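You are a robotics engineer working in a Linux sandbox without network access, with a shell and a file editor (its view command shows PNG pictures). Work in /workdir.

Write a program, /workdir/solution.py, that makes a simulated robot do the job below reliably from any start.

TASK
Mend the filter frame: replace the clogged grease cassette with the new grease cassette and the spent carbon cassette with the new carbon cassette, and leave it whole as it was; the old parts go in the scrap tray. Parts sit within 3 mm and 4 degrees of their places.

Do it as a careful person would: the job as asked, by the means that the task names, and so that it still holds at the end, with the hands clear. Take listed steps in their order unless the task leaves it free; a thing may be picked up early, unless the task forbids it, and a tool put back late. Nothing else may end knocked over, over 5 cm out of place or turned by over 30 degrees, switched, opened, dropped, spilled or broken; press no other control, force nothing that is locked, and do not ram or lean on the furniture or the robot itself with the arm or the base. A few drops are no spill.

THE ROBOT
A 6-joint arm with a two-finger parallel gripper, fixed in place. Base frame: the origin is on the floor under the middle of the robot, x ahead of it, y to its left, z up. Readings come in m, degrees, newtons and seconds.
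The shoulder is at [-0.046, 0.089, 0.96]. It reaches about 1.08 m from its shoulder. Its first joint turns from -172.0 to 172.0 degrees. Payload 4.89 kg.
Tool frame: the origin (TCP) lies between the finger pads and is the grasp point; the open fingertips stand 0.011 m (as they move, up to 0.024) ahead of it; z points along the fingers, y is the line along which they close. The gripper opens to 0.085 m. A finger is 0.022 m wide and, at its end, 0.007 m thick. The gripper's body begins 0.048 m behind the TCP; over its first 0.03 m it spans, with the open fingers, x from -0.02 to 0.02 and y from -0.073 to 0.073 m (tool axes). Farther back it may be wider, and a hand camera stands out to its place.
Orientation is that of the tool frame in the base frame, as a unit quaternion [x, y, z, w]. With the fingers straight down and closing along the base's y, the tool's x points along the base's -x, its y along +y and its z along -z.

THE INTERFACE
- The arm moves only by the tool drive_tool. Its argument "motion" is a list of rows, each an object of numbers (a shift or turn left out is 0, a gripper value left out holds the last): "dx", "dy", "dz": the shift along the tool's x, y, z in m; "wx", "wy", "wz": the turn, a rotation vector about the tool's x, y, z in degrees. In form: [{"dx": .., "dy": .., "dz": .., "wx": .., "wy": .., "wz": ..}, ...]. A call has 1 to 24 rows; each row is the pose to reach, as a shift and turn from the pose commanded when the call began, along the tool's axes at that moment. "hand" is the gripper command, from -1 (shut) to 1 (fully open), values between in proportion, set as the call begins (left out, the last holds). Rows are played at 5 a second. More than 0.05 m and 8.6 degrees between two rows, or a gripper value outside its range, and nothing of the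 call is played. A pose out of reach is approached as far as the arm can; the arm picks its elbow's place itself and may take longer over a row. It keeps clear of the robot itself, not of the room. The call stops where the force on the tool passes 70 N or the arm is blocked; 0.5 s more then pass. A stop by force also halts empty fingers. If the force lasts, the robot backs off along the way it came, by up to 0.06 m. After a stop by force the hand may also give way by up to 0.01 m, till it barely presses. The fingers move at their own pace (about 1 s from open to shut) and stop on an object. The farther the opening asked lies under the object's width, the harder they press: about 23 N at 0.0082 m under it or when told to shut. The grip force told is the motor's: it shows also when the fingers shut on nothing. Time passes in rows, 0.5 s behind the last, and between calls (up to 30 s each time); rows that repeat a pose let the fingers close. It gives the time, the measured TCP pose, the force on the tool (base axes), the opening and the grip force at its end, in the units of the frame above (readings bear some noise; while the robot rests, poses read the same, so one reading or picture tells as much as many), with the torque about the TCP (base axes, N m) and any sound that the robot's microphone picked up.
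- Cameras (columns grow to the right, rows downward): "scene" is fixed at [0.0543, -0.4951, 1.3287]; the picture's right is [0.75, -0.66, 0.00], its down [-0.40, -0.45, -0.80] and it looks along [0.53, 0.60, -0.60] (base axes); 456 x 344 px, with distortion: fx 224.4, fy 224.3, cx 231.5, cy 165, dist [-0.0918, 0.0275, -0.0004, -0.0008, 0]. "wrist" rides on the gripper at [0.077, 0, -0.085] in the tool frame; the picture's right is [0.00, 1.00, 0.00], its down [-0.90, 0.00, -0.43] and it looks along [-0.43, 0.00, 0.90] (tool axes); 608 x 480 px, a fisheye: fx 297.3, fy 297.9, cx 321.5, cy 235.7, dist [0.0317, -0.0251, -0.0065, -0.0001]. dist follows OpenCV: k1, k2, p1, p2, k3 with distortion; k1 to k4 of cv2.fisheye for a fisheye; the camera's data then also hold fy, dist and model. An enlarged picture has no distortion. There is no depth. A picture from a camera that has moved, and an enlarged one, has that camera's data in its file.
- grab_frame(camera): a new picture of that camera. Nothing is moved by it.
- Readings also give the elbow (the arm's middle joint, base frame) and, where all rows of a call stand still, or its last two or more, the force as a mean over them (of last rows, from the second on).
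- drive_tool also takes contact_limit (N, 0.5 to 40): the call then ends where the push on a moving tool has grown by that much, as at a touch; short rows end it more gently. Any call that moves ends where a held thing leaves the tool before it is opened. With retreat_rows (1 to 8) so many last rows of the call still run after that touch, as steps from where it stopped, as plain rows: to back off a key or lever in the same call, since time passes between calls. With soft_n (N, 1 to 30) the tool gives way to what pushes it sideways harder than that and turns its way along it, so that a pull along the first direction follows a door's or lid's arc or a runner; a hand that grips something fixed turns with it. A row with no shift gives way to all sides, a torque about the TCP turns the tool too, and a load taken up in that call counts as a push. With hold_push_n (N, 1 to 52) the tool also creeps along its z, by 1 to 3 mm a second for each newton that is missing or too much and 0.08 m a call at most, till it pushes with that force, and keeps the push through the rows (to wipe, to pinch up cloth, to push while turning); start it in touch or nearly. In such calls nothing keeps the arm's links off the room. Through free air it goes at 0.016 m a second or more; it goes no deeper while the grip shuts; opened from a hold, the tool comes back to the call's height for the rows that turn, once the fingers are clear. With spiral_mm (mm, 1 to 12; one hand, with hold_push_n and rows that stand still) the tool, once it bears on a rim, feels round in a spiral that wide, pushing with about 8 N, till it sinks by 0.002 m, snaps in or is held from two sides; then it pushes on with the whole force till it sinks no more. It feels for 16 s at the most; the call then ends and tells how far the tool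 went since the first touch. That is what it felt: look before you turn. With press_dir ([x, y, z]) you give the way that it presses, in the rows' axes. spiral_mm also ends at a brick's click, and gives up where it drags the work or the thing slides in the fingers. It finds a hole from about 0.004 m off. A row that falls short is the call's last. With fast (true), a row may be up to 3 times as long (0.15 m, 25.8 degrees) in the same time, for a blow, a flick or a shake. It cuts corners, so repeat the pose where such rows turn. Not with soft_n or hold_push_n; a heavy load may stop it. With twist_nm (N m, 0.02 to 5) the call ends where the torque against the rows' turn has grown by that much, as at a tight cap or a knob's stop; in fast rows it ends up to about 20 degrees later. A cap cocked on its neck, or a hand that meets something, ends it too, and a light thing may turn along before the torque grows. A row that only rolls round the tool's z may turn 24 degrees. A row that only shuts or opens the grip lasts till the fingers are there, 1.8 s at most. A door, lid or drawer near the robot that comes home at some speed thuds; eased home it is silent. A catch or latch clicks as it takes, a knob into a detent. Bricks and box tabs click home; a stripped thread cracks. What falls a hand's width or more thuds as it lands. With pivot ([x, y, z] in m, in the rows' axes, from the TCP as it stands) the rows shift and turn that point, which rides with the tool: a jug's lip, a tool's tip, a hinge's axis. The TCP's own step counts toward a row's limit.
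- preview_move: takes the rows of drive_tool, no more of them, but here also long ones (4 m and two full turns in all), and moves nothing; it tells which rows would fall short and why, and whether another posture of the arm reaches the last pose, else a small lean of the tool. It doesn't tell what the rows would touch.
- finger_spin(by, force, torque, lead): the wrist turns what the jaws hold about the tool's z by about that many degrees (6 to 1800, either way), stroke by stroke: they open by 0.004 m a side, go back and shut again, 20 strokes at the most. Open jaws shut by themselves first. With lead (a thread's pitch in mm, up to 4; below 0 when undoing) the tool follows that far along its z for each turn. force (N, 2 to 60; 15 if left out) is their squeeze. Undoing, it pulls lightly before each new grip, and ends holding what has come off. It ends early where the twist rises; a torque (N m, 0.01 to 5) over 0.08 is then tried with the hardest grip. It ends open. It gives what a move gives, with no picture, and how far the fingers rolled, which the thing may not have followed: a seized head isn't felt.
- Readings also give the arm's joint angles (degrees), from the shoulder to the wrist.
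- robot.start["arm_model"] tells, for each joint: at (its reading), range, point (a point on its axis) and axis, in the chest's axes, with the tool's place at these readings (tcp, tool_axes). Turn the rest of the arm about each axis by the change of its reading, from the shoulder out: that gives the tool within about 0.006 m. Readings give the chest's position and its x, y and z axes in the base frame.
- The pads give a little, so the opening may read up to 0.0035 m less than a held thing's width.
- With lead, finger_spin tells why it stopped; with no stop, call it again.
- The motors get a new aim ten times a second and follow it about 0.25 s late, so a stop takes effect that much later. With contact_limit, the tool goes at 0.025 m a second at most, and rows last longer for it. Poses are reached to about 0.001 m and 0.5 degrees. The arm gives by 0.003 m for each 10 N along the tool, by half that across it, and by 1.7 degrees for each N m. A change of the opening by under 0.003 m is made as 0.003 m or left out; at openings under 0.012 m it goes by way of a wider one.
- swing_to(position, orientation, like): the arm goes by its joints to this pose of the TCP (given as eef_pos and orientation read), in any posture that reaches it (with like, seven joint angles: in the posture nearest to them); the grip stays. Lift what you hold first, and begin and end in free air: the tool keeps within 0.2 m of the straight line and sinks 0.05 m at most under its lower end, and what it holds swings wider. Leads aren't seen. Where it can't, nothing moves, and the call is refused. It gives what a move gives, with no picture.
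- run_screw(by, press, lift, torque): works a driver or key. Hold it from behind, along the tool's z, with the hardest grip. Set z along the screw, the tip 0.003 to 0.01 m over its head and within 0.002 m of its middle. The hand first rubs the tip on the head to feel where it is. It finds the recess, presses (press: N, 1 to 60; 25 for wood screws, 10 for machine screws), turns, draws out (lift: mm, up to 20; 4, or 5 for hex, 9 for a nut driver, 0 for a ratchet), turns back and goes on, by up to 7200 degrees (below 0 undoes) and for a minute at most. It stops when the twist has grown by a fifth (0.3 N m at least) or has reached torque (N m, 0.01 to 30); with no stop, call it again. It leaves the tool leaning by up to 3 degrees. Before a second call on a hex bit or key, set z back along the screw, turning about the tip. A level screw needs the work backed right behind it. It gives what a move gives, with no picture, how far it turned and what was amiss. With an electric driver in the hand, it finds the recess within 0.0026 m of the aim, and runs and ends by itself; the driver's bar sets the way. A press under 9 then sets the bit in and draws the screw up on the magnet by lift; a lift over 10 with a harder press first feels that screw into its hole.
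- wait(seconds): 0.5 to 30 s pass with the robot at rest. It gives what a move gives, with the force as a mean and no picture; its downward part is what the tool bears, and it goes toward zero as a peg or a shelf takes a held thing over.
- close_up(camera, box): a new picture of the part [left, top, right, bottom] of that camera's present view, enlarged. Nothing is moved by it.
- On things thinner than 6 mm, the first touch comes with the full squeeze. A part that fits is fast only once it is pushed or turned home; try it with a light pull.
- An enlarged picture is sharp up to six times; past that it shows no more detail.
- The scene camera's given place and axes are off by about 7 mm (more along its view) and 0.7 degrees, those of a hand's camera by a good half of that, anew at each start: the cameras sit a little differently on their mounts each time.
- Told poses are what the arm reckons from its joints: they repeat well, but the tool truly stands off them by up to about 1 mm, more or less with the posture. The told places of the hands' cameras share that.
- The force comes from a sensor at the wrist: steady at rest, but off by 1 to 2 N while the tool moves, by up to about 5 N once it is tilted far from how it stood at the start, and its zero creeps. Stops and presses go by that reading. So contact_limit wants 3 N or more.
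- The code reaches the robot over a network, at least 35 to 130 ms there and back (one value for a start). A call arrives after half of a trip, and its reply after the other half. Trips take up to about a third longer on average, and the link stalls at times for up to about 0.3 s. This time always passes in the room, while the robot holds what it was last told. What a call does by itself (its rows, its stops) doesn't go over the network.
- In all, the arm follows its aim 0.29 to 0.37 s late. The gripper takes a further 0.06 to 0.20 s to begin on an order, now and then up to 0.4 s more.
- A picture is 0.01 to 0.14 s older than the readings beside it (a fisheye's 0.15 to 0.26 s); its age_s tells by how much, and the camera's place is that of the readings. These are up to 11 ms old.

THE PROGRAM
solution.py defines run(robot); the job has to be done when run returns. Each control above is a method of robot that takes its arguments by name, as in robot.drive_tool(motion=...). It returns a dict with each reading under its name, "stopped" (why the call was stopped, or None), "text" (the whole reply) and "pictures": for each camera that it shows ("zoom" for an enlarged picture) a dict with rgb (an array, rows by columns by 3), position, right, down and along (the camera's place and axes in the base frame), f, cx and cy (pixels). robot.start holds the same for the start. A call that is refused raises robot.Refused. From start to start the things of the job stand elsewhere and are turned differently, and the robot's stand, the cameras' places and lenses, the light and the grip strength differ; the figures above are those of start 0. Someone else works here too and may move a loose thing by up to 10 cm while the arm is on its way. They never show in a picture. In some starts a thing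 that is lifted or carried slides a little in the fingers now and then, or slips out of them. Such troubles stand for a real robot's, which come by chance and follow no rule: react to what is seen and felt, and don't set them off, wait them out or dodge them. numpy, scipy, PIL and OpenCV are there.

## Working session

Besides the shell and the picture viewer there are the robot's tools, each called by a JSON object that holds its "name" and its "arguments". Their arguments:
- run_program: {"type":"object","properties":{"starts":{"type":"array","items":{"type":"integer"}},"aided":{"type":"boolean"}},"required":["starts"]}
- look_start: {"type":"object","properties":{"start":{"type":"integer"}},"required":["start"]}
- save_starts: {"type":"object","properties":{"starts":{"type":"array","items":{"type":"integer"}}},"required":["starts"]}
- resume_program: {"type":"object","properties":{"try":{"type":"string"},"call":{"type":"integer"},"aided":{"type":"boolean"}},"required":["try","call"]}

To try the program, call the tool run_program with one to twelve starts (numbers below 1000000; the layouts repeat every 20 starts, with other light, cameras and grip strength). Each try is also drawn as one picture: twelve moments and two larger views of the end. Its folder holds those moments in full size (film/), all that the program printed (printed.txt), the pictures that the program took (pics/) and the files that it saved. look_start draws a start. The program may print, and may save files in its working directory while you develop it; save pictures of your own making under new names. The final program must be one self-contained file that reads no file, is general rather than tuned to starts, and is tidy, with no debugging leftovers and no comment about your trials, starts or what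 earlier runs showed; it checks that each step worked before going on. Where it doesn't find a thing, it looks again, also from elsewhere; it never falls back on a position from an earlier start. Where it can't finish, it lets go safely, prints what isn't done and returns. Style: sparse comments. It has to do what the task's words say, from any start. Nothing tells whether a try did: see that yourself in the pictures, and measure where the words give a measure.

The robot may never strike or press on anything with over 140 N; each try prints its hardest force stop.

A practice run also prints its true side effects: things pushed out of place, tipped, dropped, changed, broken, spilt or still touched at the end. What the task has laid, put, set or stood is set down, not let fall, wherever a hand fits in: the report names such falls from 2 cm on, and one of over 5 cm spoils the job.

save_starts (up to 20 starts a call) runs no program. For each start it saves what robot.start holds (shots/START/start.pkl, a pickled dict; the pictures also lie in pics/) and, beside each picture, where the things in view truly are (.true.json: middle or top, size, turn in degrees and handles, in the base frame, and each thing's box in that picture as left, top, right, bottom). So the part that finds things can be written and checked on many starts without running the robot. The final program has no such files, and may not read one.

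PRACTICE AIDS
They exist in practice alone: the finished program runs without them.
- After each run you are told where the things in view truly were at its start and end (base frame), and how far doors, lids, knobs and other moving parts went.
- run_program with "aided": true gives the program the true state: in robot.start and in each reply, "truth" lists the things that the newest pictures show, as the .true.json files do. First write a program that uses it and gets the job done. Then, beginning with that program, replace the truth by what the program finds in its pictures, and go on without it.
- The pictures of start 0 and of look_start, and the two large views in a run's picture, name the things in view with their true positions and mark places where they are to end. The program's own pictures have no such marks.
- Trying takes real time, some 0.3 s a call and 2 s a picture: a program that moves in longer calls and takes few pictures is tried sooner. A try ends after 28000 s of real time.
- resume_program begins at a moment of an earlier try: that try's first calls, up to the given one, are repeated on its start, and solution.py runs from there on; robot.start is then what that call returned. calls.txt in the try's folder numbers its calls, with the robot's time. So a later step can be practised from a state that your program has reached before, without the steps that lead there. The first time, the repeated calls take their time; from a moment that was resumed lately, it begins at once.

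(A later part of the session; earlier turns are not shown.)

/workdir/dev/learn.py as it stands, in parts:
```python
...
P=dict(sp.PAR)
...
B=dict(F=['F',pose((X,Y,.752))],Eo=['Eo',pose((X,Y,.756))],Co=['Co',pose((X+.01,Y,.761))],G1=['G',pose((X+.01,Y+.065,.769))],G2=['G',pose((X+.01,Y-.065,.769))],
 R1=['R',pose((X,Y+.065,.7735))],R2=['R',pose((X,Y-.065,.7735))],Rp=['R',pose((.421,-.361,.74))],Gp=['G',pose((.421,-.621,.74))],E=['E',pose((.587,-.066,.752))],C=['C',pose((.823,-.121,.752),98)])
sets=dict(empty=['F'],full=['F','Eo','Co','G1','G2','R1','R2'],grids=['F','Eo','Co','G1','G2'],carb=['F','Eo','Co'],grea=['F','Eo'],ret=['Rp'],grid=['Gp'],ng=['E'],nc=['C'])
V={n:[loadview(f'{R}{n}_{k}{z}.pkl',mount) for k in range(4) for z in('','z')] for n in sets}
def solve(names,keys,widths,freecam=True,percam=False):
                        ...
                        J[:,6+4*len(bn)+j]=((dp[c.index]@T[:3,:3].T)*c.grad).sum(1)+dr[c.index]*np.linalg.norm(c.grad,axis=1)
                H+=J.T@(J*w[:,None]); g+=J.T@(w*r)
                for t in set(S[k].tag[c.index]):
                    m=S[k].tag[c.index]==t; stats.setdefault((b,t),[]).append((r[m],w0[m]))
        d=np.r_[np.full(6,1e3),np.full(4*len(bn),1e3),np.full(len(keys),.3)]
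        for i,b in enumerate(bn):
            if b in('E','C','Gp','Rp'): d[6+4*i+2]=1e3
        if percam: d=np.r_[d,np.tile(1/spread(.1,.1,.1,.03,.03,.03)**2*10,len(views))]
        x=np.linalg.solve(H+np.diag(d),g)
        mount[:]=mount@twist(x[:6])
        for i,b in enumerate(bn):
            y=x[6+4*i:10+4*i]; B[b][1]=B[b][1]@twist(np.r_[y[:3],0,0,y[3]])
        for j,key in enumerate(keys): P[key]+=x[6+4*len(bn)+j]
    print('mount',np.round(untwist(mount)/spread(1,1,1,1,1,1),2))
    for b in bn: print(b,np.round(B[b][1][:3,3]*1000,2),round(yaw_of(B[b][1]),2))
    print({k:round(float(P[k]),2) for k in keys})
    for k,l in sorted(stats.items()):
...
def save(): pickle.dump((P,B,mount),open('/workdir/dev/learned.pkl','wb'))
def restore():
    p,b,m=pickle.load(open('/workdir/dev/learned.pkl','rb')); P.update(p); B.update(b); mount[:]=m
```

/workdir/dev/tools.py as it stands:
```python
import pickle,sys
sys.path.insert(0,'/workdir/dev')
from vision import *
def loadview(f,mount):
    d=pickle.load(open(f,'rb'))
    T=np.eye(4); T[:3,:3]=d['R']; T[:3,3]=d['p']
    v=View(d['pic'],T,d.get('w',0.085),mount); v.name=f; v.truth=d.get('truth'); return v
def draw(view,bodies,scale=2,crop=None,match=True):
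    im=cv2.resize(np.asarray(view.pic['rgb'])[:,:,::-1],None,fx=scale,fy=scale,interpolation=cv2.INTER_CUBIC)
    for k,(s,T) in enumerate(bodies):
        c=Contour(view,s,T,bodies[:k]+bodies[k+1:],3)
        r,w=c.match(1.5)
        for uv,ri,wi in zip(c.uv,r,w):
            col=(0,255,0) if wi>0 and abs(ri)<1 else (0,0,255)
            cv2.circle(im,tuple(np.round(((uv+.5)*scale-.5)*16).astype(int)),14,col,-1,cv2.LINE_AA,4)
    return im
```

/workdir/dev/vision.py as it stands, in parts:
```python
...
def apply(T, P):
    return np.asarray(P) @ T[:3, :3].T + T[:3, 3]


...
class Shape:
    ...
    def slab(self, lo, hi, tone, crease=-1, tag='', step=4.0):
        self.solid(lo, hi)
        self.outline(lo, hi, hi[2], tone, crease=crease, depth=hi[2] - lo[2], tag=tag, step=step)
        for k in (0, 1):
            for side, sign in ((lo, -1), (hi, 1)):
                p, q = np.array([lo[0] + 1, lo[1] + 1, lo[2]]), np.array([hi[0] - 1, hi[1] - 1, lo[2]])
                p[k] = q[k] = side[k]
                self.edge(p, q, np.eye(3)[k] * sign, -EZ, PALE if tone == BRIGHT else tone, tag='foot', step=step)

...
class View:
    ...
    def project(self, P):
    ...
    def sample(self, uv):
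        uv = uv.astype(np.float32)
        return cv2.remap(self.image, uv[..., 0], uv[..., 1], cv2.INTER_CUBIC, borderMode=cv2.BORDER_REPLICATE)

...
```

View /workdir/pics/m1.png

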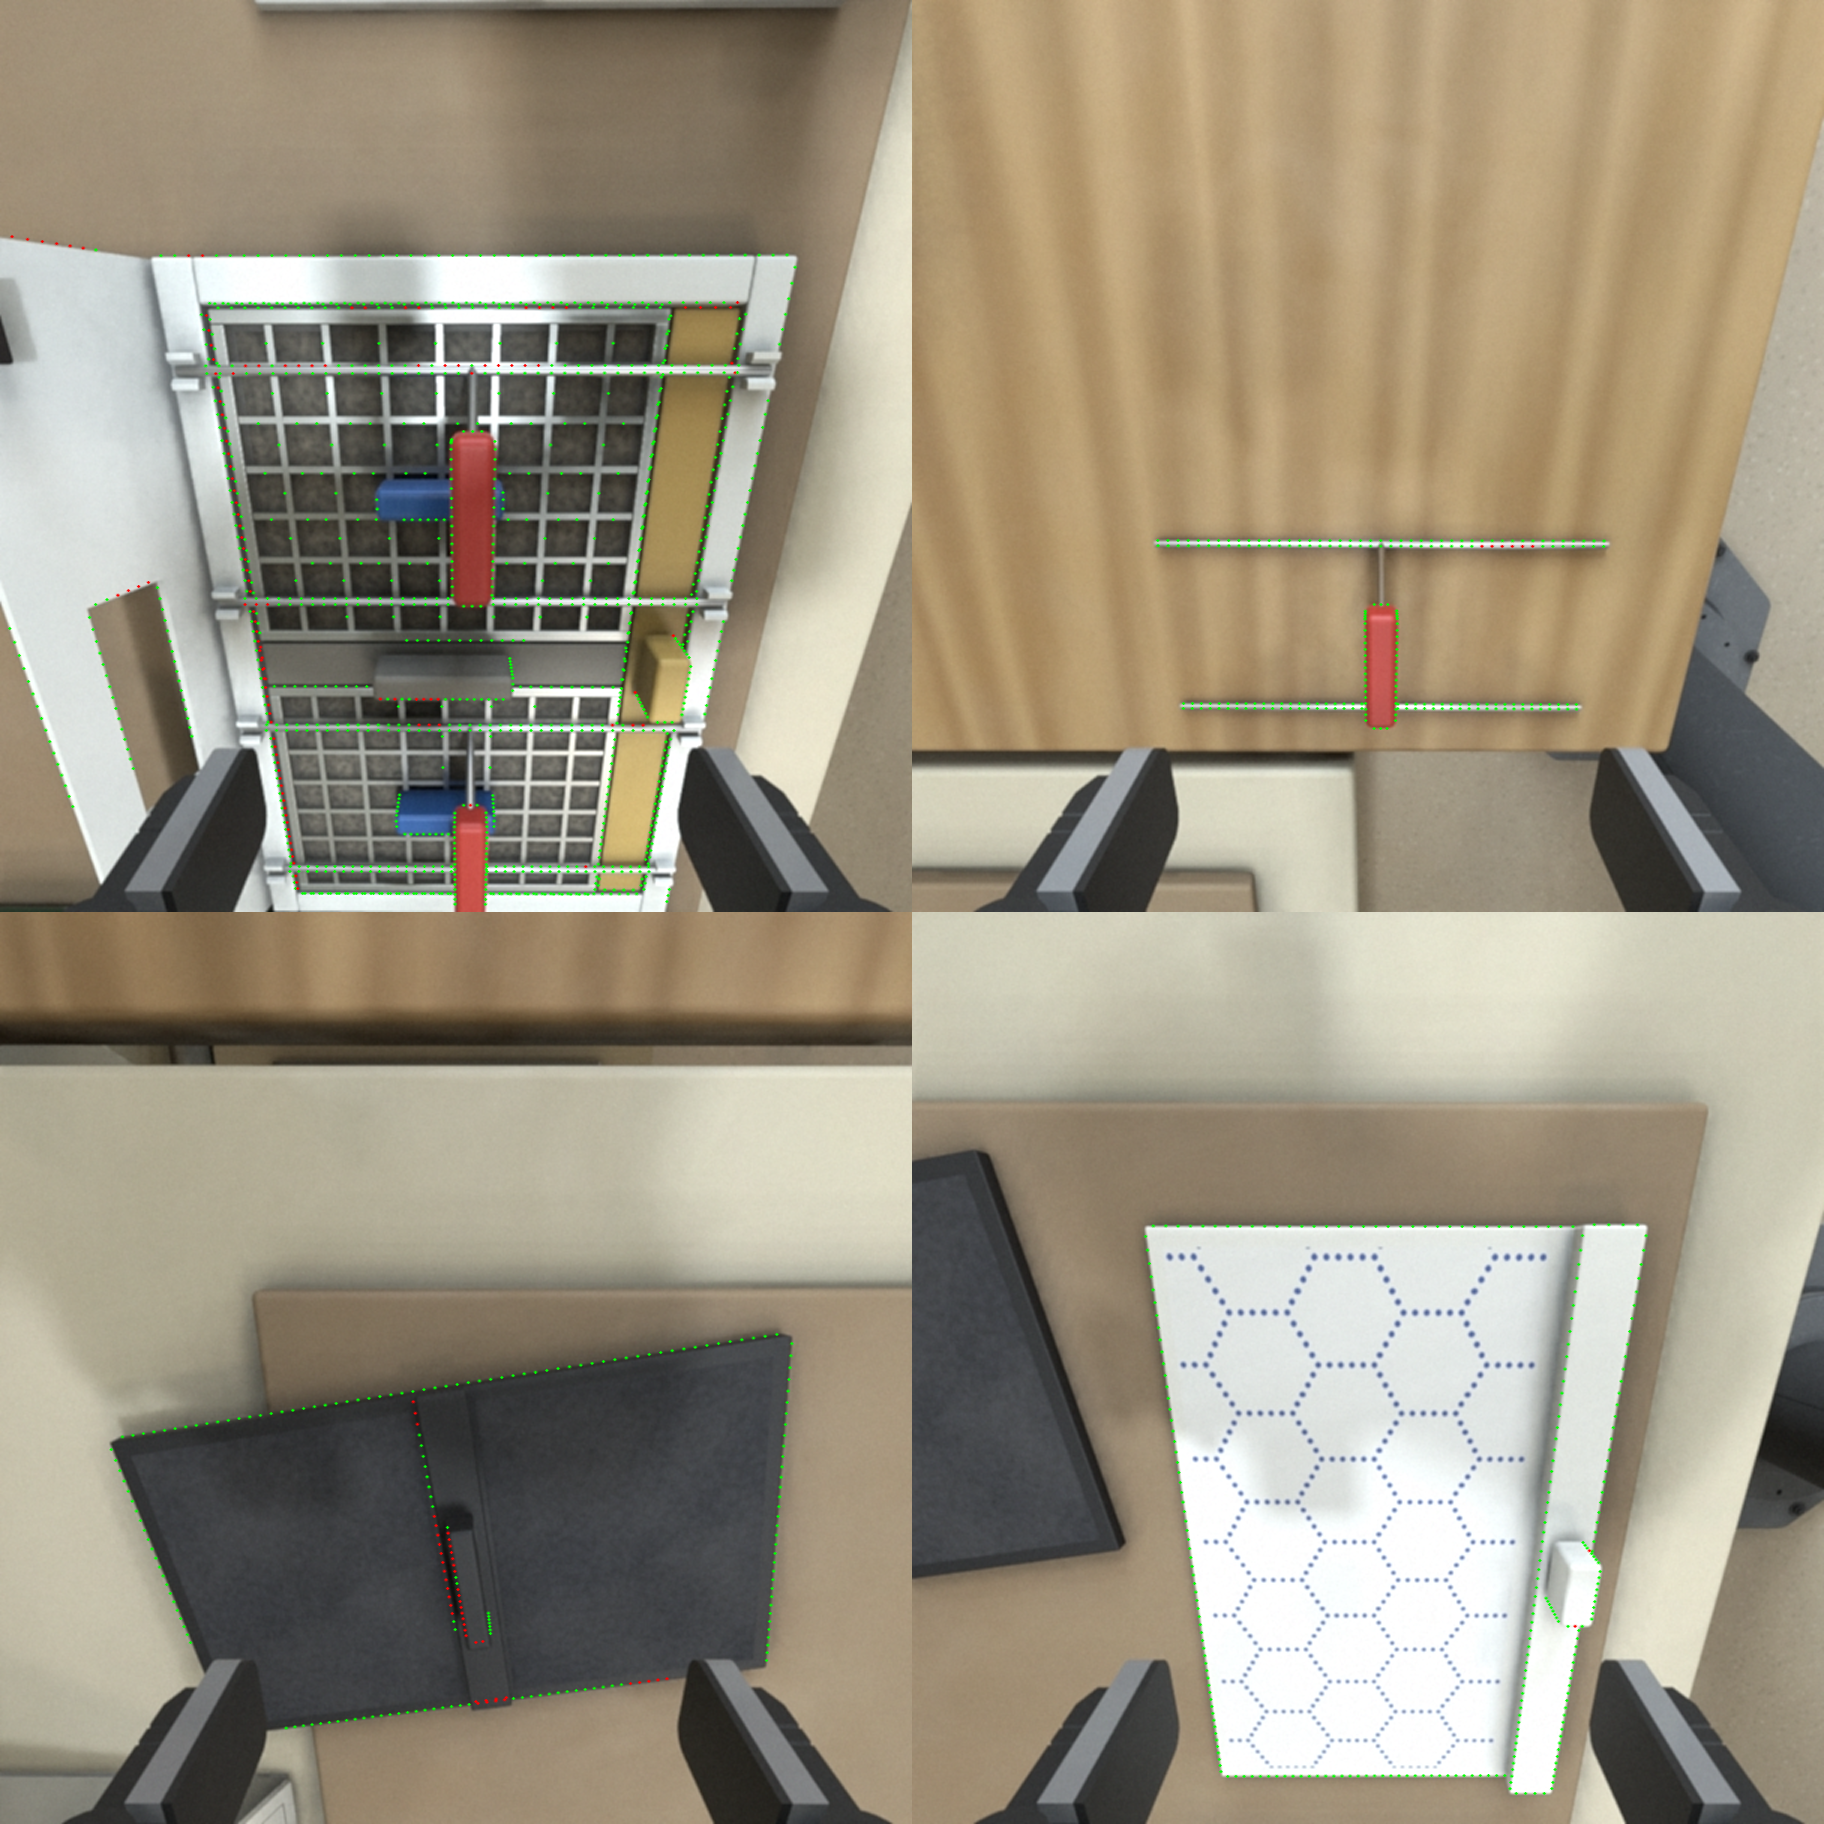

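```bash
cd /workdir/dev; sed -i 's/x=np.linalg.solve(H+np.diag(d),g)/d[8:6+4*len(bn):4]=1e15\n        x=np.linalg.solve(H+np.diag(d),g)/' learn.py
sed -i "s/np.array(\[lo\[0\] + 1, lo\[1\] + 1, lo\[2\]\]), np.array(\[hi\[0\] - 1, hi\[1\] - 1, lo\[2\]\])/np.array([lo[0] + 1, lo[1] + 1, lo[2] + 1]), np.array([hi[0] - 1, hi[1] - 1, lo[2] + 1])/" vision.py
python3 - <<'E'
from learn import *
restore()
for b,z in dict(F=752,Eo=756,Co=761,G1=769,G2=769,R1=773.5,R2=773.5,C=752,E=752,Gp=740,Rp=740).items(): B[b][1][2,3]=z/1000
P.update(rim=21.3,floor=4,c_z=8,c_rz=11,ct_z=31,c_rv=9,c_v=120,e_z=5,e_bz=16,et_z=38,fl_z0=22.5)
sets['full'].remove('Co'); sets['grids'].remove('Co')
keys=[k for k in P if k not in('fl_z0','g_z','e_u','c_u','r_u','fo_v','g_v')]
solve(list(sets),keys,[2,2,1.5,1.5,1.2,1.2],percam=True)
save()
from cam import chart
def orth(v,T,z,res=.0002):
    U,Vv=np.meshgrid(np.arange(.085,-.085,-res),np.arange(.125,-.125,-res),indexing='ij')
    return v.sample(v.project(apply(T,np.stack([U,Vv,U*0+z],-1)))[0]).clip(0,255).astype(np.uint8)[:,:,::-1]
a=orth(V['ng'][3],B['E'][1],.005); b=orth(V['grea'][2],B['Eo'][1],.005)
cv2.imwrite('/workdir/pics/m1.png',np.vstack([a,b]))
pts=[]
for v in (V['ng'][3],V['ng'][5],V['ng'][1]):
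    im=orth(v,B['E'][1],.005).astype(np.float32)
    g=im[...,2]; d=cv2.GaussianBlur(g,(0,0),12)-cv2.GaussianBlur(g,(0,0),3)
    bl=cv2.GaussianBlur(im[...,0]-im[...,2],(0,0),3)
    ys,xs=np.nonzero((d==cv2.dilate(d,np.ones((13,13))))&(d>12)&(bl>15))
    pts.append(np.c_[85-ys*.2,125-xs*.2])
pickle.dump(pts,open('dots.pkl','wb'))
p=pts[0]; print(len(p))
q=p[(p[:,1]<-70)]; print(np.round(q[np.lexsort((q[:,0],np.round(q[:,1])))],1).tolist())
E
```

```text
mount [-1.48 -0.97 -4.63 -0.13 -0.18  0.14]
C [ 821.7  -121.78  752.  ] 98.39
Co [617.06 246.01 761.  ] -0.17
E [585.86 -66.75 752.  ] -0.1
Eo [606.83 246.36 756.  ] -0.16
F [606.94 246.21 752.  ] -0.15
G1 [617.35 311.31 769.  ] -0.14
G2 [617.01 181.2  769.  ] -0.15
Gp [ 420.47 -621.3   740.  ] -0.18
R1 [607.4  311.17 773.5 ] -0.11
R2 [607.15 181.01 773.5 ] -0.07
Rp [ 420.04 -361.3   740.  ] -0.21
{'fo_u': 92.88, 'fi_u': 81.07, 'fi_v': 121.07, 'rim': 21.14, 'floor': 3.86, 'sl_p': 9.81, 'sl_w': 5.01, 'sl_v': 0.1, 'sl_up': 38.04, 'sl_l': 29.53, 'sl_u': 0.13, 'fl_u0': 102.07, 'fl_ang': 70.16, 'fl_len': 61.61, 'fl_w': 133.56, 'win_v': 39.19, 'win_a': 12.19, 'win_b': 38.87, 'g_u': 68.99, 'g_b': 4.25, 'g_w': 2.38, 'g_wz': 2.98, 'g_pu': 17.27, 'g_pv': 15.66, 'gt_u': 19.79, 'gt_v': 4.9, 'gt_z': 20.88, 'r_v': 37.99, 'r_z': 2.2, 'r_r': 1.07, 'rh_u': 5.79, 'rh_v': 23.67, 'rh_z0': 29.77, 'rh_z1': 41.64, 'c_v': 120.04, 'c_z': 6.96, 'c_rv': 8.8, 'c_rz': 10.99, 'ct_u': 24.93, 'ct_v': 4.69, 'ct_z': 30.91, 'e_v': 120.04, 'e_z': 4.45, 'e_b': -60.1, 'e_bz': 15.59, 'et_u0': -75.77, 'et_u1': -63.85, 'et_v': 13.09, 'et_z': 37.81}
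C foot 304 in 0.99 mean 0.11 rms 0.34 | C plate 888 in 1.00 mean -0.03 rms 0.42 | C rib 294 in 0.88 mean -0.11 rms 0.71 | C tab 190 in 0.86 mean -0.26 rms 0.77 | Co plate 960 in 0.96 mean -0.01 rms 0.46 | Co rib 376 in 0.90 mean -0.02 rms 0.50 | Co tab 306 in 0.89 mean 0.15 rms 0.66 | E bar 791 in 0.96 mean -0.11 rms 0.38 | E foot 118 in 1.00 mean -0.05 rms 0.34 | E plate 788 in 1.00 mean 0.07 rms 0.30 | E tab 188 in 0.94 mean 0.06 rms 0.49 | Eo bar 2863 in 0.91 mean 0.05 rms 0.53 | Eo plate 778 in 0.87 mean -0.18 rms 0.42 | Eo tab 684 in 0.94 mean -0.02 rms 0.50 | F flap 676 in 1.00 mean 0.01 rms 0.45 | F foot 660 in 0.77 mean -0.53 rms 0.43 | F pocket 6126 in 1.00 mean 0.00 rms 0.45 | F rim 4125 in 1.00 mean 0.13 rms 0.40 | F slot 4150 in 1.00 mean -0.03 rms 0.34 | F window 972 in 0.99 mean -0.02 rms 0.48 | G1 foot 385 in 0.73 mean -0.56 rms 0.40 | G1 mesh 1732 in 0.98 mean 0.01 rms 0.35 | G1 plate 1168 in 0.94 mean -0.17 rms 0.51 | G1 tab 252 in 0.98 mean 0.09 rms 0.42 | G2 foot 386 in 0.66 mean -0.56 rms 0.44 | G2 mesh 1750 in 0.97 mean 0.10 rms 0.40 | G2 plate 1172 in 0.98 mean 0.02 rms 0.55 | G2 tab 186 in 0.96 mean -0.01 rms 0.49 | Gp foot 190 in 0.63 mean -0.84 rms 0.48 | Gp mesh 1104 in 1.00 mean 0.05 rms 0.33 | Gp plate 786 in 1.00 mean -0.07 rms 0.40 | Gp tab 244 in 1.00 mean -0.03 rms 0.44 | R1 rod 1102 in 0.98 mean 0.09 rms 0.52 | R1 tab 262 in 0.99 mean 0.07 rms 0.44 | R2 rod 1103 in 0.95 mean 0.06 rms 0.58 | R2 tab 255 in 0.98 mean 0.08 rms 0.47 | Rp rod 1396 in 0.99 mean -0.03 rms 0.58 | Rp tab 322 in 1.00 mean -0.21 rms 0.46 | 
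378
[[-51.2, -111.0], [-47.2, -111.0], [-43.2, -111.0], [-39.2, -111.0], [-35.2, -111.0], [4.8, -111.0], [8.8, -111.0], [12.8, -111.0], [16.8, -111.0], [20.8, -111.0], [24.8, -111.0], [64.8, -111.0], [68.8, -111.0], [72.8, -111.0], [-33.2, -107.6], [2.8, -107.6], [26.8, -107.6], [62.8, -107.6], [-31.2, -104.2], [0.8, -104.2], [28.8, -104.2], [60.8, -104.2], [-29.0, -100.6], [-1.2, -100.6], [31.0, -100.6], [58.8, -100.6], [-27.0, -97.2], [-3.2, -97.2], [33.0, -97.2], [56.8, -97.2], [-25.2, -93.8], [-21.2, -93.8], [-17.2, -93.8], [-13.2, -93.8], [-9.2, -93.8], [-5.2, -93.8], [34.8, -93.8], [38.8, -93.8], [42.8, -93.8], [46.8, -93.8], [50.8, -93.8], [54.8, -93.8], [-27.2, -90.2], [-3.2, -90.2], [32.8, -90.2], [56.8, -90.2], [-29.0, -86.8], [-1.2, -86.8], [30.8, -86.8], [58.8, -86.8], [-31.2, -83.4], [0.8, -83.4], [28.8, -83.4], [60.8, -83.4], [-33.2, -79.8], [3.0, -79.8], [26.8, -79.8], [62.8, -79.8], [-51.2, -76.4], [-47.2, -76.4], [-43.2, -76.4], [-39.2, -76.4], [-35.2, -76.4], [4.8, -76.4], [8.8, -76.4], [12.8, -76.4], [16.8, -76.4], [20.8, -76.4], [24.8, -76.4], [64.8, -76.4], [68.8, -76.4], [72.8, -76.4], [-33.2, -73.0], [2.8, -73.0], [26.8, -73.0], [62.8, -73.0]]
```

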